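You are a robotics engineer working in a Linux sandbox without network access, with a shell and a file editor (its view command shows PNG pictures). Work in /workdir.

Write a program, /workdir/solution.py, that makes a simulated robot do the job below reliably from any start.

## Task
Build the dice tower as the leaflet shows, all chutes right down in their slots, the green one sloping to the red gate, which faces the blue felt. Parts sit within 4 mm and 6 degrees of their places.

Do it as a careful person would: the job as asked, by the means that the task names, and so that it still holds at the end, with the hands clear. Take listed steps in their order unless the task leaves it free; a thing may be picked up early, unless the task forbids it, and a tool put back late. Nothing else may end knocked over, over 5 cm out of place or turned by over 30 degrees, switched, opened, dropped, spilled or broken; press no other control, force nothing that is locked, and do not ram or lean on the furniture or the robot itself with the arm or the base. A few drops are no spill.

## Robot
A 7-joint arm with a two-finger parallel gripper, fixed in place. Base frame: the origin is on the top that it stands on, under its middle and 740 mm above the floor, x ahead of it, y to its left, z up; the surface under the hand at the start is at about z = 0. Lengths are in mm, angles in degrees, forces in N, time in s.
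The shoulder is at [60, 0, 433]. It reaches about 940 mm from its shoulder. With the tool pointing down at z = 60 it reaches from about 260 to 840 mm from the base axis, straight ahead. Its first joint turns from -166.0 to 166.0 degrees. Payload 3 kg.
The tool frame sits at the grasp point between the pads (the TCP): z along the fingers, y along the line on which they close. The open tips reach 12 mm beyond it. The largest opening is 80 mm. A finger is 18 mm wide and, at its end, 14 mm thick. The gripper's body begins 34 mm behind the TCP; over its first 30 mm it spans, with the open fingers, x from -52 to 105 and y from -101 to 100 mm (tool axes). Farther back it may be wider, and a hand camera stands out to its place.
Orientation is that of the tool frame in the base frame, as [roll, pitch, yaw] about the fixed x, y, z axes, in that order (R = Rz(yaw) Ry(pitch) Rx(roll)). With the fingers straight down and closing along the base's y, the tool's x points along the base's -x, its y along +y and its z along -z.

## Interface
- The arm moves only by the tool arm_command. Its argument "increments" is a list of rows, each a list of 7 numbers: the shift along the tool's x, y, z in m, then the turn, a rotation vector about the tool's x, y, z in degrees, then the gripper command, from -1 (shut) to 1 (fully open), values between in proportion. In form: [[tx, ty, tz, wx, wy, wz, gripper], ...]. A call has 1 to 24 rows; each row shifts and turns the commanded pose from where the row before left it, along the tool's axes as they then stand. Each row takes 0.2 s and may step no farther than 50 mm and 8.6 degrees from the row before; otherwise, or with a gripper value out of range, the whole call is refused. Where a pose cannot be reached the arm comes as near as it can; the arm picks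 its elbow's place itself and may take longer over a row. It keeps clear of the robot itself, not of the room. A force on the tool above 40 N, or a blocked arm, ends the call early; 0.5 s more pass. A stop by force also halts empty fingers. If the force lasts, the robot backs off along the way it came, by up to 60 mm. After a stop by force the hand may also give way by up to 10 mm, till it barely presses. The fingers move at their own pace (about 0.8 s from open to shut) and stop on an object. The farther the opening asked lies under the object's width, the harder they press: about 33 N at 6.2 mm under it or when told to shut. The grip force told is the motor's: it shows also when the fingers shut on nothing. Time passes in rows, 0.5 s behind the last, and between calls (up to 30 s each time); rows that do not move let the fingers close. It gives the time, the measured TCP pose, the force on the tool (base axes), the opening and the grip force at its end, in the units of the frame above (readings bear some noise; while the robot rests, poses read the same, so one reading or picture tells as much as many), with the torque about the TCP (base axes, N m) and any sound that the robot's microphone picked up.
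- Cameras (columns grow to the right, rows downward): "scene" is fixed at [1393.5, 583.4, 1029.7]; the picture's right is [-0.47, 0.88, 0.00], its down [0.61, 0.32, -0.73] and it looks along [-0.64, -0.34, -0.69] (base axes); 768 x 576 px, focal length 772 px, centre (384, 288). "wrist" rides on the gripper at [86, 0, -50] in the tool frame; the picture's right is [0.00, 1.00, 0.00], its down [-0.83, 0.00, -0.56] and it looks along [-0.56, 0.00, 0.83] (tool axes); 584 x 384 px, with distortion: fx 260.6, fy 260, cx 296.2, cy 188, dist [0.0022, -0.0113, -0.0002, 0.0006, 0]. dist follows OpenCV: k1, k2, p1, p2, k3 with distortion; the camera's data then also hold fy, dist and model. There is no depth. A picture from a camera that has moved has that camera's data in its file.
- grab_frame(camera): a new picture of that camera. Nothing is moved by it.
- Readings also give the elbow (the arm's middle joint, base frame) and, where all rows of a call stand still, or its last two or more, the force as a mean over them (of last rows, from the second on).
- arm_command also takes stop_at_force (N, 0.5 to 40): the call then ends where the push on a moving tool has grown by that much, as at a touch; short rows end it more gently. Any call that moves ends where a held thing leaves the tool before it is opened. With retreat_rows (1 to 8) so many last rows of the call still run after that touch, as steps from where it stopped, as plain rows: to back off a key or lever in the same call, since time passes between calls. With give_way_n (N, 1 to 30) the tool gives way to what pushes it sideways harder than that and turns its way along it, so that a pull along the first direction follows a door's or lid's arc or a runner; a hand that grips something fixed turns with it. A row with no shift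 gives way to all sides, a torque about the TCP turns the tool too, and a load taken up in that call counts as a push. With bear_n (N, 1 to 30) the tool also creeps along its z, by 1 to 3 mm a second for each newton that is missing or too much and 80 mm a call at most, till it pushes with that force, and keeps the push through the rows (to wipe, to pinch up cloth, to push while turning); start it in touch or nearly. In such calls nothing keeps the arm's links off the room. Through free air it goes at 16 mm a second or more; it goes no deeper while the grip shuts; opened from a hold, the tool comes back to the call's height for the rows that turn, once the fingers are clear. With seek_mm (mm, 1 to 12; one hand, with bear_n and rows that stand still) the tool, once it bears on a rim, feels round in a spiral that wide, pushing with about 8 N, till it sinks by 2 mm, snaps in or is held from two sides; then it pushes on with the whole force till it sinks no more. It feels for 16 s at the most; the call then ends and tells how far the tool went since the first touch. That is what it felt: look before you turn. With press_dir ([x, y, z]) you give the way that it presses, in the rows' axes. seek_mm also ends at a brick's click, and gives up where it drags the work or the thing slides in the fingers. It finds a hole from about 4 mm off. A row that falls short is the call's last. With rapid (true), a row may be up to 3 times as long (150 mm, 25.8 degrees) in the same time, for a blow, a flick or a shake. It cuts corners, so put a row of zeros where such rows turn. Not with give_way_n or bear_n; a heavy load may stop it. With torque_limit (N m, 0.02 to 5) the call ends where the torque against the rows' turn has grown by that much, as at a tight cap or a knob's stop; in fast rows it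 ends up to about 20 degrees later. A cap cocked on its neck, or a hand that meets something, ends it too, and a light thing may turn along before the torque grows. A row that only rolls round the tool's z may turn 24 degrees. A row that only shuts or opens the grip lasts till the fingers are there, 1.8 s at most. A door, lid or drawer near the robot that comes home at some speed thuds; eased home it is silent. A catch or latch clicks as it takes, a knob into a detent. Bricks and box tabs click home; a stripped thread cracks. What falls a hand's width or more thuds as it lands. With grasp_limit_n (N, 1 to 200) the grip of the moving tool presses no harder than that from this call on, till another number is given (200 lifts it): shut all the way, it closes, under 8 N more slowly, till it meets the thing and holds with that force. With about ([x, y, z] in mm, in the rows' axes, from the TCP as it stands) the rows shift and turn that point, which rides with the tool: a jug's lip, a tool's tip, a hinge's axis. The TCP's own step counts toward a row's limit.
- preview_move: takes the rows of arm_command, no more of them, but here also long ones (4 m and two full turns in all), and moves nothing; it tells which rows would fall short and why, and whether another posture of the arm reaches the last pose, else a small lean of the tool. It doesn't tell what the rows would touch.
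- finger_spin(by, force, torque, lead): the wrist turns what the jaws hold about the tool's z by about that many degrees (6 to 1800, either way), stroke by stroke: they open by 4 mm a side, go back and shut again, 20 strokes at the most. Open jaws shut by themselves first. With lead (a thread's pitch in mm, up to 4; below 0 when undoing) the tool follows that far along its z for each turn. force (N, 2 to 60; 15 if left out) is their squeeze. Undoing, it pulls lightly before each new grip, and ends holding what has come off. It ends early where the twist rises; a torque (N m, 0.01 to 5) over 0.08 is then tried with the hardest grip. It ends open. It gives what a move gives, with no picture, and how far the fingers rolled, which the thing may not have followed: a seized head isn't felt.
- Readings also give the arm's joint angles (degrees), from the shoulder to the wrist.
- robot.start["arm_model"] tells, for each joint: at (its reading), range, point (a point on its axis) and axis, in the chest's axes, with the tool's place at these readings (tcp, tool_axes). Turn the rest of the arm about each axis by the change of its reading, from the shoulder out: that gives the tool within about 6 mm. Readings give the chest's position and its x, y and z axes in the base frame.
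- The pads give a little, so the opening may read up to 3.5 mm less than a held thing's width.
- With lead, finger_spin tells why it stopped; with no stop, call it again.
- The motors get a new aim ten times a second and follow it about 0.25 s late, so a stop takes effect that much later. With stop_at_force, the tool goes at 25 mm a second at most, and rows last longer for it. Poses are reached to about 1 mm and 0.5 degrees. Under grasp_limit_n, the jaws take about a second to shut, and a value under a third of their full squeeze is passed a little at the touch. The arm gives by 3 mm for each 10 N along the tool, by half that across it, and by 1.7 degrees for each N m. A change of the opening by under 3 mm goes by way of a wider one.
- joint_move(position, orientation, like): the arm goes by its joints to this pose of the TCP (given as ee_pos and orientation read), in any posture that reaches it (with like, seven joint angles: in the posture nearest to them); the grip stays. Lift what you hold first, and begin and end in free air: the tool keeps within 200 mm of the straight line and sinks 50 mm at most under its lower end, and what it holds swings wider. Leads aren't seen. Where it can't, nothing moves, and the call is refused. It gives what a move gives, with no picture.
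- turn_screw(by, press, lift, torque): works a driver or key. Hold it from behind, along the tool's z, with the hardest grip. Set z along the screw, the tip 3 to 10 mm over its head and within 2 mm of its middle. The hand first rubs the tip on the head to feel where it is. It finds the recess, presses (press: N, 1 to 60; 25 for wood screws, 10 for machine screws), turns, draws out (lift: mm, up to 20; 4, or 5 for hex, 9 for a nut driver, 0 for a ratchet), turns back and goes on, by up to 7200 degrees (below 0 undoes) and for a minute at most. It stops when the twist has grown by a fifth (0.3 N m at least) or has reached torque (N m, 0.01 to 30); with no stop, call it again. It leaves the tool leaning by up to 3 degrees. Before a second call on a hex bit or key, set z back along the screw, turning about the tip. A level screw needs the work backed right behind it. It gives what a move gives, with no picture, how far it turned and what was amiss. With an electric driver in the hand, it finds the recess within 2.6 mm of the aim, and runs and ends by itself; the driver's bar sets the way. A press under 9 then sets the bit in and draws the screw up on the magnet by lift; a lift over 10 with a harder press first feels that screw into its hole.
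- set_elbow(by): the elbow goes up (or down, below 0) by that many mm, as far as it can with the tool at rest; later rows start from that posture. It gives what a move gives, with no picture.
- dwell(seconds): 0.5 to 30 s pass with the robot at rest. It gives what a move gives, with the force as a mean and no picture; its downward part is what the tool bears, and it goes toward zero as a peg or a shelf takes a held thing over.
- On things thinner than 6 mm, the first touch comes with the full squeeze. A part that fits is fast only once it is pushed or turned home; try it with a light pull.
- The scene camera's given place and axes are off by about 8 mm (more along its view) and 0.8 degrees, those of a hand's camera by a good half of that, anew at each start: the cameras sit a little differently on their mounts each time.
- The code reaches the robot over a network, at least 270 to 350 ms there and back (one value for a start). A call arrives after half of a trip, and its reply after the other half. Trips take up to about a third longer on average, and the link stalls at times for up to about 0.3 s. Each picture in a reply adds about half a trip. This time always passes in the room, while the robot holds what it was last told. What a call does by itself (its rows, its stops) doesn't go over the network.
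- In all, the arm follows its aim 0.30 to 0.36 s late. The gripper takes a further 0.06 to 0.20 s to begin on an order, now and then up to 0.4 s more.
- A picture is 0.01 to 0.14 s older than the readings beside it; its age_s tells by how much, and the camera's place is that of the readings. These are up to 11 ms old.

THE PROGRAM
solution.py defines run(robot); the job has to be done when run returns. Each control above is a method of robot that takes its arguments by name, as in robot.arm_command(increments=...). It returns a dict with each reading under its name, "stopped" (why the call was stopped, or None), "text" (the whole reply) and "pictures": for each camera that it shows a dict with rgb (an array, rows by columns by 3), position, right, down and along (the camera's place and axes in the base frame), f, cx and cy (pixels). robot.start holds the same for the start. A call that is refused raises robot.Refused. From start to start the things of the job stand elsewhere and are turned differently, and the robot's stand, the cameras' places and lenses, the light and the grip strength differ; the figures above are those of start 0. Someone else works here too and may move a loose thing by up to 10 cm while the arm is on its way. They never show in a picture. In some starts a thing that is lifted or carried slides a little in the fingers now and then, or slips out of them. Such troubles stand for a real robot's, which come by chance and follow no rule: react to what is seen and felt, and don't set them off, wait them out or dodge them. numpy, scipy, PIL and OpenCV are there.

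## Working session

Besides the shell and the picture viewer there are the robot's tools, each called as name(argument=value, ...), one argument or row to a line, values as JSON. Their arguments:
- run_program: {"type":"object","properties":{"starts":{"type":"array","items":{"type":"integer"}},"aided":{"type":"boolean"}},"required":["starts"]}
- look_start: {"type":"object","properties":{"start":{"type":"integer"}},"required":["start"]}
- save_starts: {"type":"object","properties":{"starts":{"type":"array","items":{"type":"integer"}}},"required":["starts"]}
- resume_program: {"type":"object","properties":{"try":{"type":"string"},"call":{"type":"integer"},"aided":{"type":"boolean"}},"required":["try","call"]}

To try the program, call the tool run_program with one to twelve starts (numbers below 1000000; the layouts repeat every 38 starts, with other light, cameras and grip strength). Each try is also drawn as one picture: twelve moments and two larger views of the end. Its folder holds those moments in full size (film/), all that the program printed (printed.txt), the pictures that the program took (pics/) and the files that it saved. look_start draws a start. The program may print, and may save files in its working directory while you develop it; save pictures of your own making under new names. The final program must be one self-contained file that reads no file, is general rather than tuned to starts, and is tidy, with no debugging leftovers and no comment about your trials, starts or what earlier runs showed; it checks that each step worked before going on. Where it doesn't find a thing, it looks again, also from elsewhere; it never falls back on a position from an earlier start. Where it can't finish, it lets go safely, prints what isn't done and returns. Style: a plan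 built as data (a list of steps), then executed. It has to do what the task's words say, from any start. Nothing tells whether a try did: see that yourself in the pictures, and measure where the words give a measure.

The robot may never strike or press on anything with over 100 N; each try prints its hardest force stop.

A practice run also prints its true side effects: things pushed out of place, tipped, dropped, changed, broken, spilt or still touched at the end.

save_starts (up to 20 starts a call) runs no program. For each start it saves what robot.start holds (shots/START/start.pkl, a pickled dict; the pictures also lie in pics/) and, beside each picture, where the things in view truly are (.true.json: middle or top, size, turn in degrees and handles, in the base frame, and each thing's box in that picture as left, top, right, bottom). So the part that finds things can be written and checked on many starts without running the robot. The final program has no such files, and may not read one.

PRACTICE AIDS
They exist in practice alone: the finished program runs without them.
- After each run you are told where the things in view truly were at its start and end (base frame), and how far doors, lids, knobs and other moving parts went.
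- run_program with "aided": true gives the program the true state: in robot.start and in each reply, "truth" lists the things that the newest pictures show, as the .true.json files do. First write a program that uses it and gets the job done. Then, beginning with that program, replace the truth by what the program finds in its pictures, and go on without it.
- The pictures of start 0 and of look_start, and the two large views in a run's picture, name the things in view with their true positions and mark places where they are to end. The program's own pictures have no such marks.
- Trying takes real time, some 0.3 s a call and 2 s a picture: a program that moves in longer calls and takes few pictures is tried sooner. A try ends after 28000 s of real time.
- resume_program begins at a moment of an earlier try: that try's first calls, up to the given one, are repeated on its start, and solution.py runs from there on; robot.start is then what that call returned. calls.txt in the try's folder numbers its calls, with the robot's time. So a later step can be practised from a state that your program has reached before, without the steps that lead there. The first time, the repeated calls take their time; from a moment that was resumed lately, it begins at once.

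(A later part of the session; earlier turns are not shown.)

```bash
cd /workdir && python3 dev.py; cp final_v11.py solution.py; export OMP_NUM_THREADS=1 OPENBLAS_NUM_THREADS=1; (python3 sim.py $(seq 0 18) > sim_a2.txt 2>&1 &  python3 sim.py $(seq 19 37) > sim_b2.txt 2>&1; wait); cat sim_a2.txt sim_b2.txt | cut -c1-260
```

```text
 0 wall  73 over -108 jr  3 near   92  604  |(9) |(2) |5  480 z271 j145 |3  652 z347 j276 |2  616 z234 j148 |2  266 z190 j100 |3  482 z269 j117 |3  713 z274 j131 |1  133 z232 j 76 |2  402 z268 j 88 12s [0.0, [0.0, 0.0, 26.0], 0.86, 0.86]
 1 wall 130 over -108 jr 13 near   13  300  |(8) |(1) |2  418 z277 j123 |2  361 z258 j106 |2  260 z216 j 61 |3  466 z257 j 78 |1  295 z231 j 61 |2  313 z270 j 82 |3  698 z375 j123 |2  491 z236 j 65 8s [0.0, [0.0, 0.0, 13.0], 1.0, 1.0]
 2 wall 149 over  -85 jr  9 near  195  683  |(8) |(1) |2  370 z293 j 47 |3  319 z260 j 75 |1   98 z163 j 42 |3  468 z261 j 98 |2  241 z241 j 88 |2  421 z293 j 87 |4  855 z336 j184 |3  311 z260 j 49 12s [0.0, [0.0, 0.0, 26.0], 0.83, 0.83]
 3 wall  88 over  -71 jr  7 near  338  948  |(10) |(1) |3  510 z259 j159 |3  448 z254 j164 |3  584 z295 j129 |1  257 z190 j 48 |2  479 z269 j 84 |3  488 z295 j 77 |1  159 z233 j 66 |2  357 z237 j 66 11s [0.0, [0.0, 0.0, 26.0], 1.0, 1.0]
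 4 wall  89 over -118 jr  3 near    0  478  |(8) |2  430 z285 j 56 |2  342 z314 j 52 |2  228 z194 j115 |2  324 z190 j 91 |3  565 z308 j 86 |2  329 z280 j 76 |3  522 z252 j117 |2  438 z258 j159 12s [0.57, 0.57]
 5 wall  96 over  -82 jr  5 near   74  584  |(9) |4  451 z254 j155 |4  460 z287 j144 |4  805 z341 j190 |3  284 z190 j 95 |2  461 z231 j129 |4  498 z275 j 72 |3  361 z289 j 59 |2  391 z237 j 75 12s [1.0, 1.0]
 6 wall  80 over  -49 jr  6 near  634 1273  |(9) |6  518 z277 j149 |5  617 z310 j154 |3  367 z206 j 78 |2  420 z231 j111 |3  482 z266 j 82 |4  442 z256 j 48 |2  617 z416 j 66 |2  399 z261 j 55 10s [0.42, 0.42]
 7 wall 182 over -123 jr  5 near    0  185  |(8) |(1) |2  387 z262 j 92 |2  332 z258 j 89 |1  144 z163 j 63 |3  446 z274 j116 |1  256 z231 j 75 |1  285 z216 j 71 |3  683 z427 j114 |2  516 z239 j 95 10s [0.0, [0.0, 0.0, -13.0], 1.0, 1.0]
 8 wall 112 over  -58 jr  5 near  243  737  |(8) |2  389 z313 j135 |3  472 z288 j129 |4  577 z282 j 67 |1  233 z190 j 52 |3  449 z264 j 68 |3  506 z273 j 66 |2  451 z305 j 84 |2  478 z267 j 61 8s [1.0, 1.0]
 9 wall  87 over  -99 jr  7 near  119  566  |(9) |3  495 z274 j114 |2  399 z265 j 80 |2  491 z206 j129 |1  291 z190 j 56 |3  498 z292 j 99 |3  427 z290 j 74 |2  310 z283 j111 |2  306 z236 j 57 11s [1.0, 1.0]
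10 wall 114 over  -71 jr  6 near  185 1054  |(8) |(1) |5  568 z271 j157 |4  516 z304 j229 |3  720 z304 j106 |1  279 z190 j 49 |2  548 z273 j100 |4  728 z278 j134 |2  353 z275 j114 |2  293 z266 j 64 16s [0.0, [0.0, 20.0, 0.0], 1.0, 1.0]
11 wall  97 over  -55 jr  8 near   95  597  |(8) |3  476 z259 j174 |2  401 z271 j188 |3  616 z341 j130 |1  247 z190 j 52 |2  451 z269 j 74 |3  508 z292 j 98 |2  324 z251 j 78 |2  370 z237 j 67 8s [1.0, 1.0]
12 wall 117 over -101 jr  8 near  169  766  |(8) |(1) |3  500 z277 j142 |3  526 z281 j142 |3  794 z298 j115 |2  284 z190 j 48 |3  503 z264 j102 |5  566 z286 j124 |1  198 z242 j 43 |3  449 z267 j 76 16s [0.0, [0.0, 0.0, -40.0], 0.91, 0.91]
13 wall 116 over -128 jr 11 near    0  352  |(8) |(1) |3  493 z280 j148 |2  434 z285 j136 |2  394 z202 j130 |2  331 z190 j 62 |2  440 z268 j127 |2  404 z266 j 40 |2  360 z273 j 51 |2  408 z236 j 51 14s [0.0, [20.0, 20.0, 13.0], 0.95, 0.95]
14 wall 153 over -100 jr 11 near  332  869  |(8) |2  433 z288 j118 |2  388 z285 j112 |1  224 z163 j 57 |3  605 z340 j113 |1  284 z231 j 64 |1  248 z217 j 50 |3  609 z375 j 84 |2  427 z236 j 60 7s [1.0, 1.0]
15 wall  97 over -117 jr  4 near    0  649  |(9) |3  522 z261 j116 |3  588 z304 j292 |3  679 z317 j166 |1  307 z190 j 72 |3  514 z269 j108 |3  423 z293 j 76 |2  232 z251 j 52 |2  470 z236 j 88 9s [1.0, 1.0]
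16 wall  97 over  -68 jr  4 near  236  506  |(9) |2  482 z294 j 96 |2  437 z297 j 65 |2  152 z163 j 80 |4  507 z285 j144 |1  213 z231 j 80 |2  356 z303 j 78 |3  831 z281 j158 |2  321 z237 j 53 16s [0.9, 0.9]
17 wall  90 over  -43 jr  4 near  156  743  |(9) |3  346 z255 j 54 |2  416 z279 j156 |2  290 z163 j125 |3  475 z203 j146 |1  203 z231 j 59 |1  315 z220 j 84 |4  967 z296 j125 |2  516 z268 j 83 10s [1.0, 1.0]
18 wall 108 over   38 jr  4 near  919 1859  |(10) |3  375 z302 j104 |3  596 z277 j 82 |4  541 z265 j171 |2  286 z190 j 92 |3  455 z295 j104 |4  678 z263 j100 |2  440 z310 j 57 |2  363 z267 j 55 13s [1.0, 1.0]
19 wall  60 over   13 jr  7 near  710 1961  |(10) |(1) |4  424 z254 j 87 |4  714 z379 j135 |4  570 z246 j153 |2  413 z257 j 67 |2  586 z273 j136 |2  225 z254 j 57 |4  820 z283 j 91 |2  374 z268 j 85 19s [0.0, [0.0, 0.0, -26.0], 1.0, 1.0]
20 wall  95 over   35 jr  4 near  574 1397  |(8) |3  385 z259 j 60 |4  695 z377 j 92 |2  477 z286 j138 |3  325 z227 j 90 |2  378 z268 j109 |3  457 z274 j 88 |3  917 z274 j136 |2  370 z262 j 46 11s [1.0, 1.0]
21 wall 111 over  -85 jr 10 near  187  973  |(9) |2  403 z271 j125 |2  329 z265 j104 |2  266 z172 j 79 |1  256 z190 j 44 |1  365 z255 j 87 |1  300 z217 j 42 |2  463 z285 j 73 |3  578 z267 j 75 10s [1.0, 1.0]
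22 wall 109 over -114 jr  3 near    0  349  |(8) |(1) |3  452 z280 j 89 |2  349 z281 j 58 |2  209 z172 j 59 |3  504 z265 j129 |2  459 z231 j 91 |1  277 z221 j 74 |3  620 z335 j117 |2  433 z237 j 93 11s [0.0, [0.0, 20.0, -13.0], 0.88, 0.88]
23 wall 120 over -137 jr 10 near    0  237  |(9) |(2) |2  420 z259 j 96 |2  324 z298 j 68 |3  440 z304 j 92 |2  432 z257 j 68 |1  293 z231 j 83 |1  251 z216 j 73 |3  633 z375 j 97 |2  503 z239 j 71 8s [0.0, [40.0, 20.0, 26.0], 1.0, 1.0]
24 wall  86 over   -4 jr  6 near  510 1279  |(8) |2  333 z270 j 50 |5  755 z408 j132 |3  401 z216 j137 |2  397 z203 j112 |3  393 z269 j 90 |3  448 z283 j 80 |4  854 z284 j104 |2  473 z275 j 99 13s [1.0, 1.0]
25 wall 130 over  -81 jr  7 near  367 1130  |(9) |2  335 z311 j103 |4  549 z330 j149 |3  500 z313 j 75 |2  285 z196 j 66 |1  227 z231 j 43 |3  515 z273 j 66 |1  373 z245 j 54 |3  558 z267 j 83 9s [1.0, 1.0]
26 wall 112 over -165 jr  0 near    0    0  |(8) |4  515 z318 j156 |4  657 z366 j220 |4  631 z313 j149 |1  233 z190 j 68 |2  520 z285 j112 |3  695 z254 j129 |1  227 z235 j 54 |2  422 z236 j 81 13s [1.0, 1.0]
27 wall  93 over   19 jr 12 near  744 1534  |(8) |(1) |2  314 z269 j125 |3  465 z282 j121 |3  740 z313 j121 |2  244 z190 j 56 |3  492 z264 j122 |3  536 z274 j 62 |1  327 z246 j 60 |3  591 z267 j 89 8s [0.0, [0.0, 0.0, 26.0], 1.0, 1.0]
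28 wall 101 over   43 jr  4 near  461  942  |(8) |(1) |3  509 z288 j141 |4  899 z323 j197 |3  712 z305 j157 |2  272 z190 j 64 |2  522 z269 j119 |3  613 z346 j145 |1  252 z235 j 71 |2  329 z251 j 38 13s [0.0, [0.0, 0.0, 13.0], 1.0, 1.0]
29 wall 151 over -131 jr  3 near    0  209  |(9) |3  507 z269 j154 |4  479 z291 j162 |3  653 z313 j153 |1  260 z190 j 61 |3  504 z269 j109 |4  844 z273 j135 |1  192 z234 j 49 |2  454 z239 j 86 13s [1.0, 1.0]
30 wall 120 over  -93 jr 10 near  126  684  |(8) |(1) |2  475 z282 j190 |3  494 z279 j163 |3  680 z313 j114 |1  250 z190 j103 |3  500 z264 j122 |3  645 z390 j104 |1  201 z237 j 83 |2  423 z267 j 57 8s [0.0, [40.0, -20.0, -13.0], 0.59, 0.59]
31 wall  89 over    1 jr  5 near  622 1199  |(9) |(1) |2  297 z272 j 86 |3  720 z261 j129 |2  375 z174 j 84 |2  288 z190 j 86 |1  219 z231 j 59 |3  484 z267 j 99 |3  589 z299 j 79 |3  603 z266 j 72 10s [0.0, [0.0, 0.0, 13.0], 1.0, 1.0]
32 wall 121 over  -79 jr  5 near  416 1114  |(8) |3  480 z280 j110 |2  376 z281 j 75 |2  421 z206 j126 |2  329 z190 j 85 |2  452 z262 j 96 |2  368 z312 j 77 |2  467 z268 j 59 |2  454 z263 j106 8s [1.0, 1.0]
33 wall  72 over -142 jr  4 near    0  302  |(10) |(2) |4  494 z265 j174 |2  636 z379 j131 |4  735 z302 j227 |1  217 z190 j 51 |3  474 z269 j113 |4  728 z284 j168 |2  281 z289 j 92 |2  469 z267 j123 13s [0.0, [0.0, 0.0, 26.0], 1.0, 1.0]
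34 wall 135 over -110 jr  5 near    0  431  |(8) |2  378 z285 j109 |2  359 z275 j105 |2  185 z163 j 47 |3  489 z282 j 93 |1  208 z231 j 56 |1  256 z216 j 66 |3  635 z375 j100 |2  512 z267 j 59 7s [1.0, 1.0]
35 wall 102 over  -90 jr  5 near  249 1297  |(8) |3  387 z259 j 69 |4  802 z281 j149 |1  125 z163 j 59 |3  621 z259 j151 |1  234 z231 j 59 |2  354 z273 j117 |4  627 z269 j129 |2  520 z237 j117 17s [0.68, 0.68]
36 wall  86 over -130 jr  5 near    0  368  |(10) |(2) |3  523 z266 j119 |3  710 z367 j244 |3  667 z299 j207 |1  274 z190 j 50 |3  542 z269 j135 |3  705 z275 j136 |1  155 z233 j 74 |2  355 z237 j 80 12s [0.0, [20.0, -0.0, 13.0], 1.0, 1.0]
37 wall  84 over  -92 jr  3 near  424 1365  |(8) |2  337 z281 j 44 |3  514 z320 j 77 |2  207 z163 j 92 |3  608 z249 j159 |1  189 z231 j 52 |2  308 z265 j 80 |4 1033 z446 j122 |2  569 z271 j148 12s [1.0, 1.0]
```

```bash
cd /workdir && cat sim_a.txt sim_b.txt | sed 's/|.*|//' | cut -c1-200; cat src/j_*.py src/k_*.py
```

```text
 0 wall  73 over -108 jr  3 near   92  765  2  402 z268 j 88 47s [0.0, [0.0, 0.0, 26.0], 0.86, 0.86]
 2 wall 149 over  -85 jr  6 near  137  610  2  316 z262 j 51 47s [0.0, [0.0, 0.0, 26.0], 0.83, 0.83]
 4 wall  89 over -118 jr  3 near    0  591  2  439 z245 j159 47s [0.57, 0.57]
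 6 wall  80 over  -25 jr  5 near  726 1358  2  399 z261 j 55 35s [0.42, 0.42]
 8 wall 112 over  -65 jr  6 near  352  807  2  478 z267 j 61 27s [1.0, 1.0]
10 wall 124 over  -66 jr  7 near  199 1106  2  316 z267 j 64 52s [0.0, [20.0, 0.0, 0.0], 0.86, 0.86]
12 wall 117 over  -52 jr  8 near  216  685  3  452 z267 j 75 49s [0.0, [0.0, 0.0, -40.0], 0.91, 0.91]
14 wall 153 over  -99 jr 11 near  296  796  2  523 z267 j 68 35s [1.0, 1.0]
16 wall  97 over  -68 jr  4 near  236  646  2  321 z237 j 53 162s [0.9, 0.9]
18 wall 106 over   46 jr  4 near  910 1792  2  392 z266 j 68 75s [1.0, 1.0]
20 wall  95 over    2 jr  9 near  613 1470  2  370 z262 j 46 81s [1.0, 1.0]
22 wall 122 over -114 jr  3 near    0  449  2  418 z237 j 95 110s [0.0, [0.0, 20.0, -13.0], 0.88, 0.88]
24 wall  86 over  -29 jr  4 near  625 1518  2  490 z275 j106 215s [1.0, 1.0]
26 wall 112 over -151 jr  0 near    0   49  2  432 z270 j 85 216s [1.0, 1.0]
28 wall 101 over   55 jr  4 near  504 1035  2  329 z251 j 38 298s [0.0, [0.0, 0.0, 13.0], 1.0, 1.0]
30 wall 120 over  -93 jr  6 near  125  708  2  423 z267 j 57 267s [0.0, [40.0, -20.0, -13.0], 0.59, 0.59]
32 wall 105 over  -79 jr  5 near  393 1281  2  463 z270 j106 170s [1.0, 1.0]
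34 wall 135 over -110 jr  6 near    0  431  2  512 z267 j 59 155s [1.0, 1.0]
36 wall  86 over -130 jr  4 near    0  547  2  372 z270 j 96 171s [0.0, [20.0, -0.0, 13.0], 1.0, 1.0]
 1 wall 130 over -108 jr 15 near   20  326  2  494 z236 j 64 25s [0.0, [0.0, 0.0, 13.0], 0.83, 0.83]
 3 wall  88 over  -88 jr 12 near  278  903  2  369 z269 j 78 38s [0.0, [0.0, 0.0, 26.0], 1.0, 1.0]
 5 wall  97 over -118 jr  6 near    0  503  2  376 z237 j 75 50s [1.0, 1.0]
 7 wall 182 over -123 jr  5 near    0  178  2  505 z238 j 92 37s [0.0, [0.0, 0.0, -13.0], 1.0, 1.0]
 9 wall  87 over -106 jr  7 near  122  606  2  320 z236 j 79 36s [1.0, 1.0]
11 wall  97 over  -55 jr  3 near   95  561  2  370 z237 j 67 36s [0.78, 0.78]
13 wall  99 over -118 jr  8 near    0  439  2  477 z267 j 60 39s [0.0, [40.0, 0.0, 13.0], 1.0, 1.0]
15 wall 105 over -117 jr  4 near    0  711  2  470 z236 j 88 37s [1.0, 1.0]
17 wall  80 over -105 jr  3 near   21  673  2  523 z278 j 92 41s [1.0, 1.0]
19 wall  60 over   -2 jr  9 near  859 1845  2  374 z268 j 85 158s [0.0, [0.0, 0.0, -26.0], 1.0, 1.0]
21 wall 111 over  -85 jr  7 near  179  968  3  578 z267 j 75 64s [1.0, 1.0]
23 wall 124 over -137 jr  6 near    0  245  3  567 z267 j 74 79s [0.0, [60.0, 0.0, 26.0], 1.0, 1.0]
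25 wall 130 over  -82 jr  7 near  359 1054  3  564 z267 j 82 44s [1.0, 1.0]
27 wall  93 over   23 jr 12 near  753 1487  3  570 z258 j 78 98s [0.0, [0.0, 0.0, 26.0], 1.0, 1.0]
29 wall 151 over -131 jr  3 near    0  402  2  421 z237 j 86 210s [1.0, 1.0]
31 wall  89 over  -47 jr  4 near  718 1227  4  654 z261 j117 246s [0.0, [0.0, 0.0, 13.0], 1.0, 1.0]
33 wall  72 over  -99 jr  3 near   35  456  2  453 z250 j123 319s [0.0, [0.0, 0.0, 26.0], 1.0, 1.0]
35 wall 163 over  -82 jr  5 near  485 1227  2  515 z237 j111 421s [0.68, 0.68]
37 wall  84 over  -99 jr  7 near   52 1010  2  567 z259 j148 194s [1.0, 1.0]

# ---------------------------------------------------------------------------------- building

RIM_GRIPS = [(shift(x, y, 26) @ rz(yaw + turn) @ DOWN, x / 600)
             for x, y, yaw in ((15, 47, 0), (15, -47, 0), (60, 47, 0), (60, -47, 0), (102, 0, 90)) for turn in (0, 180)]
# Moves of the base with their costs; those that leave it within 45 mm and 27 degrees of its place come first.
BASE_MOVES = sorted(((np.hypot(x, y) / 500 + abs(turn) / 300 + 0.15 * (np.hypot(x, y) > 45 or abs(turn) > 27),
                      shift(x, y) @ rz(turn))
                     for x, y, turn in grid(span(60, 7), span(60, 7), (0, 13, -13, 26, -26, 40, -40, 55, -55, 70, -70))),
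                    key=lambda option: option[0])


class Builder(Handler):
    """Puts the parts into the tower."""

    # ---- making room

    def reach_of(self, fittings, base):
        """How easily the arm gets to the hardest of some parts' places, with the base at a pose."""
        boxes, least = self.boxes(["base", *self.built, *(fitting.part for fitting in fittings)]), 1.0
        for fitting in fittings:
            best = 0.0
            for path in self.paths(fitting, fitting.grips[0].pose, base @ TOWER):
                if best < least:
                    best = usable_postures([path[0], path[-1]], boxes, finger_balls(14), 8.0)[1].max(initial=best)
            least = min(least, best)
        return least

    def base_fits(self, target):
        """Whether the base can slide to a pose without touching anything or nearing the table's front edge."""
        base, table = self.things["base"].pose, inv(self.table_frame())
        rim = np.array([apply(between(base, target, share), border(105, 50, 8, 9).tolist() + grid(
            (-105, 105), (-50, 50), 8).tolist()) for share in np.linspace(0, 1, 7)])
        room = box_clearance(np.pad(rim, ((0, 0), (0, 0), (0, 1))), self.boxes(["base", *self.built]) + STAND)
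        return room.min() >= min(room[0], 12) and (table @ target)[1, 3] >= min((table @ base)[1, 3] - 5, -40)

    def base_grip(self, target):
        """A grip on the rim of the base's felt tray that can slide it to a pose: the tool's path and first posture."""
        base, best, choice = self.things["base"].pose, -np.inf, None
        for grip, cost in RIM_GRIPS:
            slide = [between(base, target, share) @ grip for share in np.linspace(0, 1, 4)]
            path = [up(50) @ slide[0], *slide, up(50) @ slide[-1]]
            value, _, q = best_posture([path], self.boxes(["base", *self.built]), self.hand.q, finger_balls(24), 8.0)
            if value - cost > best and rate(q[None], path[:2], self.boxes(["base"]), finger_balls(24))[0] > 0:
                best, choice = value - cost, (grip, q)
        return choice

    def slide_base(self, target, grip, q):
        """Takes the base by its rim and slides it on the table."""
        hand, base = self.hand, self.things["base"]
        self.go(q)
        hand.set_jaws(24)
        if not self.confirm_base(self.picture()):
            self.locate("base")
            raise Trouble("the base has moved")
        self.way_out = [up(50) @ base.pose @ grip]
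        hand.move(up(25) @ base.pose @ grip, mm=10)
        if hand.feel(base.pose @ grip, force=8, mm=3):
            raise Trouble("the fingers met something at the base")
        hand.set_jaws(0)
        trace("closed on rim", hand.opening)
        if abs(hand.opening - 5.5) < 2.5:
            hand.feel(*(between(base.pose, target, share) @ grip for share in np.linspace(0, 1, 6)[1:]), force=20, mm=3)
            self.set_pose("base", level(hand.aim @ inv(grip)))
        hand.set_jaws(24)
        self.way_out = [up(50) @ hand.aim]
        self.leave()
        if not self.measure("base", [self.picture()], (3, 3, 0, 0, 0, 2), 0.5):
            self.locate("base")

    def make_room(self, fittings):
        """Turns and shifts the base, as little as will do, if the arm cannot get at the places of these parts."""
        for _ in range(3):
            base = self.things["base"].pose
            now = self.reach_of(fittings, base)
            trace("reach", now)
            if now > 0.4:
                return
            best, choice = now + 0.1, None
            for cost, move in BASE_MOVES:
                if 0.7 - cost < best:
                    break
                if self.base_fits(base @ move):
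                    ease = self.reach_of(fittings, base @ move)
                    grip = self.base_grip(base @ move) if min(ease, 0.7) - cost > best else None
                    if grip:
                        best, choice = min(ease, 0.7) - cost, (base @ move, *grip)
            if choice is None:
                break
            trace("slide base", untwist(inv(base) @ choice[0]), best)
            self.slide_base(*choice)
        if self.reach_of(fittings, self.things["base"].pose) <= 0:
            raise Trouble("the arm cannot get at the tower")

    # ---- picking

    def view_plate(self, part):
        """Measures a plate where it stands, and which way round; returns the picture if it is there."""
        height = part.shape.middle[2] * 2
        yaw = heading(part.pose[:3, 0])
        picture = self.look(apply(part.pose, (0, 0, height * 0.62)),
                            [yaw + turn for turn in (55, 125, -55, -125, 80, -100, 100, -80)],
                            (42, 52), (190, 230) if height > 100 else (140, 180), part)
        poses = [part.pose @ rz(turn) for turn in (0, 180)[:1 + (part.shape is SIDE_WALL)]]
        pose, quality = best_fit([picture], part, poses, self.known([part.name]), [(4, 3, 0.1, 0.2, 0.1, 1.2)])
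        if quality < 0.45:
            return None
        part.pose = pose
        return picture

    def view_crown(self, crown):
        centre = apply(crown.pose, crown.shape.middle)
        picture = self.look(centre, outward(centre, 0, 40, -40, 80, -80, 120, -120, 180), (70, 58, 45), (160, 200, 260), crown)
        return picture if self.measure("crown", [picture], (2.5, 2.5, 0.3, 0, 0, 2), 0.45) else None

    def find(self, part):
        """Returns a close picture of a part where it waits, or None; looks further round if it has been moved."""
        if part.shape is not CROWN:
            picture = self.view_plate(part)
            if picture is None and part.name in self.racked:
                with contextlib.suppress(Trouble):
                    self.locate(RACKS[part.name][0])
                picture = self.view_plate(part)
            return picture
        picture = self.view_crown(part) if part.pose is not None else None
        for name in ("crown", "wall tray", "base", "chute tray"):
            pose = self.things[name].pose
            if picture is None and pose is not None and self.spot_crown(self.overview(pose[:3, 3]), pose[:3, 3], 300):
                picture = self.view_crown(part)
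        return picture

    def pick(self, part, fitting):
        """Takes a part from where it stands ready; if it is not there or cannot be taken, it counts as astray."""
        picture = None
        with contextlib.suppress(OutOfReach):
            picture = self.find(part)
        choice = picture and self.choose_grip(part, fitting.grips, fitting)
        if choice:
            self.take(part, *choice, [picture])
            return
        self.unrack(part)
        self.astray[part.name] = (self.tower if part.pose is None else part.pose)[:3, 3]
        self.make_room([fitting])
        raise Trouble(f"the {part.name} does not stand ready")

    # ---- placing

    def aim_at(self, part, fitting, seat, picture):
        """Where a picture from the hand shows the seat to be, or None if the tower has moved."""
        self.check_hold(part, picture)
        seen = self.confirm_base(picture)
        place = self.tower @ seat
        offsets = []
        for name in fitting.guides:
            wall = self.things[name]
            seen |= self.measure(name, [picture], (0.4, 0.4, 0.1, 0.8, 0.2, 0.5), 0.55, (0, 0, TAB))
            offsets.append(apply(wall.pose, Z * (seat @ shift(*part.shape.middle))[2, 3]))
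            trace("wall", name, untwist(inv(self.tower) @ wall.pose)[[0, 1, 5]], apply(inv(self.tower), offsets[-1]))
        if not seen:
            return None
        if offsets:
            middle = apply(inv(self.tower), np.mean(offsets[:2], 0))
            if len(offsets) > 2:
                middle[0] = apply(inv(self.tower), np.mean(offsets[2:], 0))[0]
            place = self.tower @ shift(*middle[:2]) @ seat
        return place

    def carry(self, part, fitting):
        """Brings the held part to the mouth of its seat; returns the seat and the hand's error there."""
        hand = self.hand
        for _ in range(3):
            seat = fitting.seats[self.bring(part, fitting)]
            place = self.aim_at(part, fitting, seat, self.picture())
            if place is not None:
                way = [shift(*self.tower[:3, :3] @ offset) @ place @ inv(part.pose) for offset in fitting.approach]
                self.way_out = way[1::-1]
                if hand.feel(way[1], force=5, mm=4):
                    raise Trouble(f"the {part.name} met something on its way")
                if hand.feel(way[2], force=5, mm=2.5):
                    hand.move(shift(*4 * place[:3, 2]) @ hand.aim)
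                hand.rest()
                picture = self.picture()
                place = self.aim_at(part, fitting, seat, picture)
                if place is not None:
                    return place, self.hand_error(part, picture)
                self.leave()
            self.locate("base")
        raise Trouble("the base does not stay in its place")

    def press(self, part, fitting, turn, along):
        """Presses on a plate's top edge, so far from its middle, with the shut fingertips; tells how high it stands."""
        hand = self.hand
        grip = part.pose @ frame(turn, part.shape.middle * 2 + along * X - turn @ fingertip(turn)) @ frame(turn.T)
        over = [grip @ up(height) @ frame(turn) for height in (22, 6, -6, 50)]
        rise = (inv(part.pose) @ over[0])[2, 3] - (inv(part.pose) @ hand.aim)[2, 3]
        hand.move(shift(*rise * part.pose[:3, 2]) @ hand.aim, over[0], mm=6)
        self.way_out = over[3:]
        hand.set_jaws(0)
        if not hand.feel(over[1], force=fitting.force, mm=2.5):
            hand.feel(over[2], force=fitting.force)
        trace("press", along, (inv(grip) @ hand.pose)[2, 3])
        return (inv(grip) @ hand.pose)[2, 3]

    def press_home(self, part, fitting):
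        """Presses a plate down till the depth of the touch shows that it is home; if it is cocked, on either end."""
        if abs((inv(part.pose) @ self.hand.aim)[1, 1]) < 0.9:
            paths = [[part.pose @ up(height) @ grip.pose for height in (75, 35)] for grip in fitting.grips]
            _, _, q = best_posture(paths, self.boxes([part.name]), self.hand.q, NO_LOAD)
            if q is not None:
                self.go(q)
        turn = (inv(part.pose) @ self.hand.aim)[:3, :3]
        height = self.press(part, fitting, turn, 0)
        if height > 3:
            for along in (14, -14, 14, 0):
                height = self.press(part, fitting, turn, along)
        if height < -4:
            self.built.remove(part.name)
            self.astray[part.name], part.pose = part.pose[:3, 3], None
            raise Trouble(f"the {part.name} is gone from its place")
        if height > 3:
            raise Trouble(f"the {part.name} is not home")
        self.leave()
        self.measure(part.name, [self.picture()], (0.5, 0.5, 1, 1, 0.5, 0.5), 0.4)

    def check_crown(self, crown):
        """Sees that the crown sits right down on the walls."""
        self.leave()
        seat = crown.pose
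        seen = self.measure(crown.name, [self.picture()], (1, 1, 4, 2, 2, 1), 0.4)
        distance, angle = gap(seat, crown.pose)
        trace("crown", seen, distance, angle)
        if not seen or distance > 4 or angle > 4:
            self.built.remove(crown.name)
            self.astray[crown.name] = seat[:3, 3]
            raise Trouble("the crown does not sit")

    def install(self, name):
        part, fitting = self.things[name], FITTINGS[name]
        for _ in range(3):
            if name in self.astray:
                self.rescue(part)
        if name in self.astray:
            raise Trouble(f"the {name} cannot be stood up")
        if name not in self.built:
            if not part.held:
                self.pick(part, fitting)
            place, error = self.carry(part, fitting)
            self.feel_in(part, fitting, place, error)
            self.release(part, place, shift(*75 * place[:3, 2]) @ self.hand.aim)
            self.built.append(name)
        if part.shape is CROWN:
            self.check_crown(part)
        else:
            self.press_home(part, fitting)

    # ---- when something has gone wrong

    def recover(self, afresh):
        """Gets the hand into free air and notes a lost part; for a fresh start, a held one is set down."""
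        self.hand.rest()
        part = self.in_hand()
        if part and self.hand.opening < 2:
            self.astray[part.name] = apply(self.hand.pose @ part.pose, part.shape.middle)
            part.pose, part.held = None, False
        self.leave()
        if afresh and self.in_hand():
            self.put_down(part, self.berths(part))

    def stand_down(self):
        """Leaves the hand empty and clear of the work."""
        hand = self.hand
        try:
            self.recover(afresh=True)
        except Trouble:
            if self.in_hand():
                hand.feel(up(-hand.aim[2, 3]) @ hand.aim, force=4, mm=3)
                hand.set_jaws(hand.opening + 20)
        hand.move(up(np.clip(300 - hand.aim[2, 3], 0, 60)) @ hand.aim)


# ------------------------------------------------------------------------------------ the plan

Step = namedtuple("Step", "title action arguments")

ATTEMPTS = 7
CHUTES = [FITTINGS[name] for name in ("green chute", "first yellow chute", "second yellow chute")]

PLAN = [
    Step("find the kit", Builder.survey, ()),
    Step("measure the camera's mount", Builder.calibrate_camera, ()),
    Step("set the base to hand", Builder.make_room, (CHUTES,)),
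    Step("stand the first side wall", Builder.install, ("first side wall",)),
    Step("stand the second side wall", Builder.install, ("second side wall",)),
    Step("keep the base to hand", Builder.make_room, (CHUTES,)),
    Step("slide in the green chute", Builder.install, ("green chute",)),
    Step("slide in the middle chute", Builder.install, ("first yellow chute",)),
    Step("slide in the top chute", Builder.install, ("second yellow chute",)),
    Step("stand the red gate wall", Builder.install, ("red wall",)),
    Step("stand the blue wall", Builder.install, ("blue wall",)),
    Step("put on the crown", Builder.install, ("crown",)),
]


def carry_out(builder, step):
    """Tries a step till it works, a few times at the most; tells whether it did."""
    for attempt in range(ATTEMPTS):
        try:
            if attempt:
                builder.recover(afresh=attempt % 2 == 0)
            step.action(builder, *step.arguments)
            return True
        except Trouble as trouble:
            print(f"Trying to {step.title}: {trouble}.")
    return False


def run(robot):
    builder = Builder(robot)
    for index, step in enumerate(PLAN):
        if not carry_out(builder, step):
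            carry_out(builder, Step("stand down", Builder.stand_down, ()))
            print("Not done: " + ", ".join(left.title for left in PLAN[index:]) + ".")
            return
    print("The dice tower is built.")
```

```bash
cd /workdir && python3 final.py && cp solution.py final_v12.py && rm -rf src_v12 && cp -r src src_v12 && grep -nE "open\(|pickle|truth|trace|imwrite|start [0-9]" solution.py; python3 -c "import solution"
```

```text
2236 lines; longest 131
```

run_program(
  starts=[312,313,314,315,316,317,318,319,320,321,322,323],
)

```text
start 312: the program ran to its end; ended at 597 s after 300 calls; force stops 0; side effects: none; picture: runs/036_start312/film.png
truly, at the start (base frame, mm): tower base middle [518.0, 337.0, 14.0], turned -71.0 degrees; long chute middle [751.0, 239.0, 42.0], turned -167.0 degrees; short chute middle [736.0, 307.0, 29.0], turned -167.0 degrees; short chute middle [720.0, 375.0, 29.0], turned -167.0 degrees; slotted side wall middle [827.0, 400.0, 95.0], turned -167.0 degrees; slotted side wall middle [843.0, 332.0, 95.0], turned 13.0 degrees; blue end wall middle [213.0, 360.0, 95.0], turned -167.0 degrees; red gate wall middle [198.0, 428.0, 95.0], turned -167.0 degrees; tower crown middle [96.0, 359.0, 23.0], turned -155.0 degrees; dice tower leaflet middle [454.0, 33.0, 133.0], turned -179.0 degrees
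truly, at the end (base frame, mm): tower base middle [518.0, 337.0, 14.0], turned -71.0 degrees; long chute middle [499.0, 391.0, 58.0], turned -161.0 degrees; short chute middle [503.0, 379.0, 114.0], turned -161.0 degrees; short chute middle [497.0, 400.0, 155.0], turned -161.0 degrees; slotted side wall middle [529.0, 400.0, 96.0], turned -71.0 degrees; slotted side wall middle [471.0, 380.0, 96.0], turned -71.0 degrees; blue end wall middle [490.0, 419.0, 96.0], turned -161.0 degrees; red gate wall middle [510.0, 360.0, 96.0], turned -161.0 degrees; tower crown middle [500.0, 390.0, 188.0], turned 109.0 degrees; dice tower leaflet middle [454.0, 33.0, 133.0], turned -179.0 degrees; tower chute tray middle [788.0, 325.0, 13.0], turned -167.0 degrees; tower wall tray middle [159.0, 352.0, 13.0], turned -167.0 degrees
The dice tower is built.

start 313: the program ran to its end; ended at 609 s after 303 calls; force stops 0; side effects: none; picture: runs/036_start313/film.png
truly, at the start (base frame, mm): tower base middle [588.0, 192.0, 14.0], turned -77.0 degrees; long chute middle [330.0, 83.0, 42.0], turned 40.0 degrees; short chute middle [375.0, 30.0, 29.0], turned 40.0 degrees; short chute middle [420.0, -23.0, 29.0], turned 40.0 degrees; slotted side wall middle [336.0, -95.0, 95.0], turned 40.0 degrees; slotted side wall middle [291.0, -41.0, 95.0], turned -140.0 degrees; blue end wall middle [701.0, 389.0, 95.0], turned 47.0 degrees; red gate wall middle [752.0, 342.0, 95.0], turned 47.0 degrees; tower crown middle [670.0, 459.0, 23.0], turned 151.0 degrees; dice tower leaflet middle [323.0, 430.0, 133.0], turned 37.0 degrees; tower chute tray middle [336.0, -9.0, 13.0], turned 40.0 degrees
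truly, at the end (base frame, mm): tower base middle [588.0, 192.0, 14.0], turned -77.0 degrees; long chute middle [576.0, 246.0, 58.0], turned 13.0 degrees; short chute middle [578.0, 235.0, 114.0], turned 13.0 degrees; short chute middle [573.0, 255.0, 155.0], turned 13.0 degrees; slotted side wall middle [606.0, 252.0, 96.0], turned -77.0 degrees; slotted side wall middle [546.0, 238.0, 96.0], turned -77.0 degrees; blue end wall middle [569.0, 275.0, 96.0], turned 14.0 degrees; red gate wall middle [583.0, 215.0, 96.0], turned 13.0 degrees; tower crown middle [576.0, 245.0, 188.0], turned 104.0 degrees; dice tower leaflet middle [323.0, 430.0, 133.0], turned 37.0 degrees; tower wall tray middle [742.0, 426.0, 13.0], turned 47.0 degrees; tower chute tray middle [337.0, -10.0, 13.0], turned 40.0 degrees
The dice tower is built.

start 314: the program ran to its end; ended at 661 s after 310 calls; force stops 0; side effects: none; picture: runs/036_start314/film.png
truly, at the start (base frame, mm): tower base middle [503.0, 157.0, 14.0], turned -89.0 degrees; long chute middle [329.0, -29.0, 42.0], turned 43.0 degrees; short chute middle [376.0, -80.0, 29.0], turned 43.0 degrees; short chute middle [424.0, -132.0, 29.0], turned 43.0 degrees; slotted side wall middle [296.0, -155.0, 95.0], turned -137.0 degrees; blue end wall middle [706.0, 324.0, 95.0], turned 50.0 degrees; red gate wall middle [760.0, 279.0, 95.0], turned 50.0 degrees; tower crown middle [663.0, 384.0, 23.0], turned 63.0 degrees; tower chute tray middle [339.0, -121.0, 13.0], turned 43.0 degrees
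truly, at the end (base frame, mm): tower base middle [522.0, 156.0, 14.0], turned -89.0 degrees; long chute middle [521.0, 212.0, 58.0], turned 1.0 degrees; short chute middle [522.0, 201.0, 114.0], turned 1.0 degrees; short chute middle [522.0, 222.0, 155.0], turned -179.0 degrees; slotted side wall middle [552.0, 212.0, 96.0], turned -90.0 degrees; slotted side wall middle [491.0, 211.0, 96.0], turned -89.0 degrees; blue end wall middle [521.0, 242.0, 96.0], turned 1.0 degrees; red gate wall middle [522.0, 180.0, 96.0], turned 1.0 degrees; tower crown middle [522.0, 211.0, 188.0], turned 1.0 degrees; dice tower leaflet middle [309.0, 374.0, 133.0], turned 29.0 degrees; tower wall tray middle [746.0, 362.0, 13.0], turned 50.0 degrees
The dice tower is built.

start 315: the program ran to its end; ended at 606 s after 311 calls; force stops 0; side effects: none; picture: runs/036_start315/film.png
truly, at the start (base frame, mm): tower base middle [434.0, -340.0, 14.0], turned -129.0 degrees; long chute middle [184.0, -293.0, 42.0], turned 11.0 degrees; short chute middle [197.0, -362.0, 29.0], turned 11.0 degrees; short chute middle [211.0, -430.0, 29.0], turned 11.0 degrees; slotted side wall middle [103.0, -451.0, 95.0], turned 11.0 degrees; slotted side wall middle [89.0, -383.0, 95.0], turned -169.0 degrees; blue end wall middle [755.0, -359.0, 95.0], turned -7.0 degrees; red gate wall middle [746.0, -428.0, 95.0], turned -7.0 degrees; tower crown middle [612.0, -481.0, 15.0], turned 177.0 degrees; dice tower leaflet middle [503.0, -70.0, 133.0], turned -9.0 degrees
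truly, at the end (base frame, mm): tower base middle [448.0, -352.0, 14.0], turned -129.0 degrees; long chute middle [484.0, -309.0, 58.0], turned -39.0 degrees; short chute middle [476.0, -318.0, 114.0], turned -39.0 degrees; short chute middle [490.0, -301.0, 155.0], turned 141.0 degrees; slotted side wall middle [507.0, -329.0, 96.0], turned -129.0 degrees; slotted side wall middle [459.0, -290.0, 96.0], turned -129.0 degrees; blue end wall middle [503.0, -286.0, 96.0], turned -39.0 degrees; red gate wall middle [464.0, -333.0, 96.0], turned -39.0 degrees; tower crown middle [484.0, -309.0, 188.0], turned -129.0 degrees; dice tower leaflet middle [503.0, -70.0, 133.0], turned -9.0 degrees; tower wall tray middle [809.0, -370.0, 13.0], turned -7.0 degrees; tower chute tray middle [144.0, -376.0, 13.0], turned 11.0 degrees
The dice tower is built.

start 316: the program ran to its end; ended at 618 s after 302 calls; force stops 0; side effects: none; picture: runs/036_start316/film.png
truly, at the start (base frame, mm): tower base middle [446.0, 357.0, 14.0], turned 11.0 degrees; long chute middle [757.0, 238.0, 42.0], turned -155.0 degrees; short chute middle [727.0, 302.0, 29.0], turned -155.0 degrees; short chute middle [698.0, 365.0, 29.0], turned -155.0 degrees; slotted side wall middle [798.0, 411.0, 95.0], turned -155.0 degrees; slotted side wall middle [827.0, 348.0, 95.0], turned 25.0 degrees; blue end wall middle [186.0, 317.0, 95.0], turned -172.0 degrees; red gate wall middle [177.0, 386.0, 95.0], turned -172.0 degrees; tower crown middle [74.0, 334.0, 23.0], turned -149.0 degrees; dice tower leaflet middle [460.0, 20.0, 133.0], turned 174.0 degrees
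truly, at the end (base frame, mm): tower base middle [446.0, 356.0, 14.0], turned -29.0 degrees; long chute middle [397.0, 384.0, 58.0], turned -119.0 degrees; short chute middle [407.0, 378.0, 114.0], turned -119.0 degrees; short chute middle [388.0, 388.0, 155.0], turned -119.0 degrees; slotted side wall middle [413.0, 410.0, 96.0], turned -29.0 degrees; slotted side wall middle [383.0, 356.0, 96.0], turned -29.0 degrees; blue end wall middle [371.0, 398.0, 96.0], turned -119.0 degrees; red gate wall middle [425.0, 368.0, 96.0], turned -119.0 degrees; tower crown middle [398.0, 383.0, 188.0], turned 151.0 degrees; tower wall tray middle [131.0, 314.0, 13.0], turned -172.0 degrees; dice tower leaflet middle [460.0, 20.0, 133.0], turned 174.0 degrees
The dice tower is built.

start 317: the program ran to its end; ended at 791 s after 376 calls; force stops 0; side effects: none; picture: runs/036_start317/film.png
truly, at the start (base frame, mm): tower base middle [439.0, 334.0, 14.0], turned 63.0 degrees; long chute middle [737.0, 238.0, 42.0], turned -173.0 degrees; short chute middle [728.0, 308.0, 29.0], turned -173.0 degrees; short chute middle [719.0, 377.0, 29.0], turned -173.0 degrees; slotted side wall middle [828.0, 391.0, 95.0], turned -173.0 degrees; slotted side wall middle [837.0, 322.0, 95.0], turned 7.0 degrees; blue end wall middle [201.0, 332.0, 95.0], turned 175.0 degrees; red gate wall middle [207.0, 402.0, 95.0], turned 175.0 degrees; tower crown middle [89.0, 366.0, 23.0], turned -173.0 degrees; dice tower leaflet middle [453.0, 23.0, 133.0], turned 173.0 degrees
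truly, at the end (base frame, mm): tower base middle [448.0, 351.0, 14.0], turned 76.0 degrees; long chute middle [434.0, 297.0, 58.0], turned 166.0 degrees; short chute middle [438.0, 308.0, 114.0], turned 166.0 degrees; short chute middle [433.0, 287.0, 155.0], turned 166.0 degrees; slotted side wall middle [405.0, 305.0, 96.0], turned 76.0 degrees; slotted side wall middle [465.0, 290.0, 96.0], turned 76.0 degrees; blue end wall middle [427.0, 268.0, 96.0], turned -14.0 degrees; red gate wall middle [442.0, 327.0, 96.0], turned 166.0 degrees; tower crown middle [435.0, 297.0, 188.0], turned 166.0 degrees; dice tower leaflet middle [453.0, 23.0, 133.0], turned 173.0 degrees; tower wall tray middle [147.0, 341.0, 13.0], turned 175.0 degrees; tower chute tray middle [782.0, 320.0, 13.0], turned -173.0 degrees
Trying to stand the blue wall: the arm was stopped (stopped in row 6: the held thing left the tool; the commanded pose is now the measured one).
The dice tower is built.

start 318: the program ran to its end; ended at 609 s after 301 calls; force stops 0; side effects: none; picture: runs/036_start318/film.png
truly, at the start (base frame, mm): tower base middle [443.0, 380.0, 14.0], turned 122.0 degrees; long chute middle [741.0, 243.0, 42.0], turned -171.0 degrees; short chute middle [730.0, 312.0, 29.0], turned -171.0 degrees; short chute middle [719.0, 381.0, 29.0], turned -171.0 degrees; slotted side wall middle [827.0, 399.0, 95.0], turned -171.0 degrees; slotted side wall middle [839.0, 330.0, 95.0], turned 9.0 degrees; blue end wall middle [208.0, 333.0, 95.0], turned -173.0 degrees; red gate wall middle [200.0, 402.0, 95.0], turned -173.0 degrees; tower crown middle [106.0, 316.0, 23.0], turned -152.0 degrees; dice tower leaflet middle [468.0, 7.0, 133.0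], turned 165.0 degrees; tower wall tray middle [153.0, 331.0, 13.0], turned -173.0 degrees
truly, at the end (base frame, mm): tower base middle [442.0, 381.0, 14.0], turned 122.0 degrees; long chute middle [472.0, 333.0, 58.0], turned -148.0 degrees; short chute middle [466.0, 344.0, 114.0], turned -148.0 degrees; short chute middle [478.0, 326.0, 155.0], turned -148.0 degrees; slotted side wall middle [445.0, 318.0, 96.0], turned 122.0 degrees; slotted side wall middle [497.0, 350.0, 96.0], turned 122.0 degrees; blue end wall middle [487.0, 308.0, 96.0], turned -148.0 degrees; red gate wall middle [455.0, 360.0, 96.0], turned -148.0 degrees; tower crown middle [471.0, 334.0, 188.0], turned 122.0 degrees; tower chute tray middle [783.0, 328.0, 13.0], turned -171.0 degrees; dice tower leaflet middle [468.0, 7.0, 133.0], turned 165.0 degrees; tower wall tray middle [153.0, 331.0, 13.0], turned -173.0 degrees
The dice tower is built.

start 319: the program ran to its end; ended at 1190 s after 466 calls; force stops 0; side effects: none; picture: runs/036_start319/film.png
truly, at the start (base frame, mm): tower base middle [557.0, 173.0, 14.0], turned -86.0 degrees; long chute middle [303.0, 17.0, 42.0], turned 41.0 degrees; short chute middle [349.0, -35.0, 29.0], turned 41.0 degrees; short chute middle [395.0, -88.0, 29.0], turned 41.0 degrees; slotted side wall middle [312.0, -160.0, 95.0], turned 41.0 degrees; slotted side wall middle [266.0, -108.0, 95.0], turned -139.0 degrees; blue end wall middle [700.0, 338.0, 95.0], turned 55.0 degrees; red gate wall middle [757.0, 298.0, 95.0], turned 55.0 degrees; tower crown middle [798.0, 396.0, 23.0], turned 14.0 degrees; tower chute tray middle [311.0, -75.0, 13.0], turned 41.0 degrees
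truly, at the end (base frame, mm): tower base middle [557.0, 173.0, 14.0], turned -86.0 degrees; long chute middle [304.0, 17.0, 42.0], turned 40.0 degrees; short chute middle [350.0, -37.0, 29.0], turned 40.0 degrees; short chute middle [395.0, -90.0, 29.0], turned 40.0 degrees; slotted side wall middle [584.0, 230.0, 96.0], turned -86.0 degrees; slotted side wall middle [529.0, 143.0, 56.0], turned 100.0 degrees; blue end wall middle [700.0, 338.0, 95.0], turned 55.0 degrees; red gate wall middle [757.0, 298.0, 95.0], turned 55.0 degrees; tower crown middle [798.0, 396.0, 23.0], turned 14.0 degrees; dice tower leaflet middle [288.0, 374.0, 133.0], turned 41.0 degrees; tower chute tray middle [311.0, -76.0, 13.0], turned 40.0 degrees
truly, parts that move: fan dial turns from 0 (shut) to 70 (open) degrees: 0 at the start, 0 to 0 on the way, 0 at the end; fan rotor turns from 0 (shut) to 360 (open) degrees: -0 at the start, -0 to -0 on the way, -0 at the end
Trying to stand the second side wall: the arm fell short.
Trying to stand the second side wall: the arm fell short.
Trying to stand the second side wall: there is nowhere to put the second side wall.
Trying to stand the second side wall: the second side wall is gone from its place.
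Trying to stand the second side wall: cannot find the second side wall.
Trying to stand the second side wall: cannot find the second side wall.
Trying to stand the second side wall: cannot find the second side wall.
Not done: stand the second side wall, keep the base to hand, slide in the green chute, slide in the middle chute, slide in the top chute, stand the red gate wall, stand the blue wall, put on the crown.

start 320: the program ran to its end; ended at 616 s after 301 calls; force stops 0; side effects: none; picture: runs/036_start320/film.png
truly, at the start (base frame, mm): tower base middle [445.0, 299.0, 14.0], turned 84.0 degrees; long chute middle [313.0, 127.0, 42.0], turned 38.0 degrees; short chute middle [356.0, 71.0, 29.0], turned 38.0 degrees; short chute middle [399.0, 16.0, 29.0], turned 38.0 degrees; slotted side wall middle [312.0, -51.0, 95.0], turned 38.0 degrees; slotted side wall middle [269.0, 4.0, 95.0], turned -142.0 degrees; blue end wall middle [688.0, 439.0, 95.0], turned 39.0 degrees; red gate wall middle [732.0, 385.0, 95.0], turned 39.0 degrees; tower crown middle [643.0, 233.0, 15.0], turned -44.0 degrees; tower chute tray middle [316.0, 34.0, 13.0], turned 38.0 degrees
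truly, at the end (base frame, mm): tower base middle [445.0, 300.0, 14.0], turned 84.0 degrees; long chute middle [439.0, 245.0, 58.0], turned -6.0 degrees; short chute middle [442.0, 256.0, 114.0], turned -6.0 degrees; short chute middle [439.0, 235.0, 155.0], turned -6.0 degrees; slotted side wall middle [409.0, 249.0, 96.0], turned 84.0 degrees; slotted side wall middle [470.0, 242.0, 96.0], turned 84.0 degrees; blue end wall middle [436.0, 215.0, 96.0], turned -6.0 degrees; red gate wall middle [443.0, 276.0, 96.0], turned -7.0 degrees; tower crown middle [440.0, 246.0, 188.0], turned -6.0 degrees; dice tower leaflet middle [276.0, 472.0, 133.0], turned 42.0 degrees; tower chute tray middle [315.0, 34.0, 13.0], turned 38.0 degrees; tower wall tray middle [733.0, 471.0, 13.0], turned 39.0 degrees
The dice tower is built.

start 321: the program ran to its end; ended at 634 s after 308 calls; force stops 0; side effects: none; picture: runs/036_start321/film.png
truly, at the start (base frame, mm): tower base middle [547.0, 115.0, 14.0], turned 83.0 degrees; short chute middle [352.0, -22.0, 29.0], turned 43.0 degrees; short chute middle [400.0, -73.0, 29.0], turned 43.0 degrees; slotted side wall middle [320.0, -148.0, 95.0], turned 43.0 degrees; blue end wall middle [749.0, 315.0, 95.0], turned 63.0 degrees; red gate wall middle [812.0, 283.0, 95.0], turned 63.0 degrees; tower crown middle [778.0, 436.0, 23.0], turned -97.0 degrees; tower chute tray middle [315.0, -63.0, 13.0], turned 43.0 degrees
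truly, at the end (base frame, mm): tower base middle [547.0, 115.0, 14.0], turned 83.0 degrees; long chute middle [540.0, 59.0, 58.0], turned -7.0 degrees; short chute middle [541.0, 71.0, 114.0], turned -7.0 degrees; short chute middle [540.0, 49.0, 155.0], turned -7.0 degrees; slotted side wall middle [510.0, 64.0, 96.0], turned 83.0 degrees; slotted side wall middle [571.0, 57.0, 96.0], turned 83.0 degrees; blue end wall middle [537.0, 30.0, 96.0], turned -7.0 degrees; red gate wall middle [544.0, 91.0, 96.0], turned -7.0 degrees; tower crown middle [541.0, 61.0, 188.0], turned 173.0 degrees; tower chute tray middle [317.0, -66.0, 13.0], turned 43.0 degrees; dice tower leaflet middle [317.0, 332.0, 133.0], turned 52.0 degrees
The dice tower is built.

start 322: the program ran to its end; ended at 630 s after 308 calls; force stops 0; side effects: none; picture: runs/036_start322/film.png
truly, at the start (base frame, mm): tower base middle [529.0, 232.0, 14.0], turned 143.0 degrees; long chute middle [293.0, 119.0, 42.0], turned 55.0 degrees; short chute middle [351.0, 78.0, 29.0], turned 55.0 degrees; short chute middle [408.0, 38.0, 29.0], turned 55.0 degrees; slotted side wall middle [344.0, -52.0, 95.0], turned 55.0 degrees; slotted side wall middle [287.0, -12.0, 95.0], turned -125.0 degrees; blue end wall middle [681.0, 422.0, 95.0], turned 60.0 degrees; red gate wall middle [742.0, 387.0, 95.0], turned 60.0 degrees; tower crown middle [630.0, 465.0, 23.0], turned 134.0 degrees; tower chute tray middle [323.0, 30.0, 13.0], turned 55.0 degrees
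truly, at the end (base frame, mm): tower base middle [529.0, 232.0, 14.0], turned 143.0 degrees; long chute middle [574.0, 198.0, 58.0], turned -127.0 degrees; short chute middle [563.0, 204.0, 114.0], turned 53.0 degrees; short chute middle [581.0, 192.0, 155.0], turned 53.0 degrees; slotted side wall middle [554.0, 174.0, 96.0], turned 143.0 degrees; slotted side wall middle [591.0, 223.0, 96.0], turned 143.0 degrees; blue end wall middle [597.0, 180.0, 96.0], turned 53.0 degrees; red gate wall middle [548.0, 217.0, 96.0], turned 53.0 degrees; tower crown middle [573.0, 199.0, 188.0], turned 143.0 degrees; tower chute tray middle [322.0, 30.0, 13.0], turned 55.0 degrees; tower wall tray middle [713.0, 467.0, 13.0], turned 60.0 degrees; dice tower leaflet middle [288.0, 489.0, 133.0], turned 32.0 degrees
The dice tower is built.

start 323: the program ran to its end; ended at 674 s after 330 calls; force stops 0; side effects: none; picture: runs/036_start323/film.png
truly, at the start (base frame, mm): tower base middle [637.0, 121.0, 14.0], turned 154.0 degrees; long chute middle [345.0, -8.0, 42.0], turned 40.0 degrees; short chute middle [389.0, -62.0, 29.0], turned 40.0 degrees; short chute middle [434.0, -116.0, 29.0], turned 40.0 degrees; slotted side wall middle [350.0, -186.0, 95.0], turned 40.0 degrees; slotted side wall middle [305.0, -132.0, 95.0], turned -140.0 degrees; blue end wall middle [757.0, 250.0, 95.0], turned 42.0 degrees; red gate wall middle [804.0, 198.0, 95.0], turned 42.0 degrees; tower crown middle [848.0, 314.0, 23.0], turned 67.0 degrees; tower chute tray middle [350.0, -101.0, 13.0], turned 40.0 degrees
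truly, at the end (base frame, mm): tower base middle [636.0, 121.0, 14.0], turned 128.0 degrees; long chute middle [671.0, 76.0, 58.0], turned -142.0 degrees; short chute middle [663.0, 85.0, 114.0], turned 38.0 degrees; short chute middle [676.0, 68.0, 155.0], turned 38.0 degrees; slotted side wall middle [646.0, 58.0, 96.0], turned 128.0 degrees; slotted side wall middle [695.0, 96.0, 96.0], turned 128.0 degrees; blue end wall middle [689.0, 53.0, 96.0], turned 38.0 degrees; red gate wall middle [651.0, 102.0, 96.0], turned 38.0 degrees; tower crown middle [671.0, 77.0, 188.0], turned 38.0 degrees; tower wall tray middle [801.0, 283.0, 13.0], turned 42.0 degrees; tower chute tray middle [349.0, -99.0, 13.0], turned 40.0 degrees; dice tower leaflet middle [325.0, 318.0, 133.0], turned 45.0 degrees
The dice tower is built.
```

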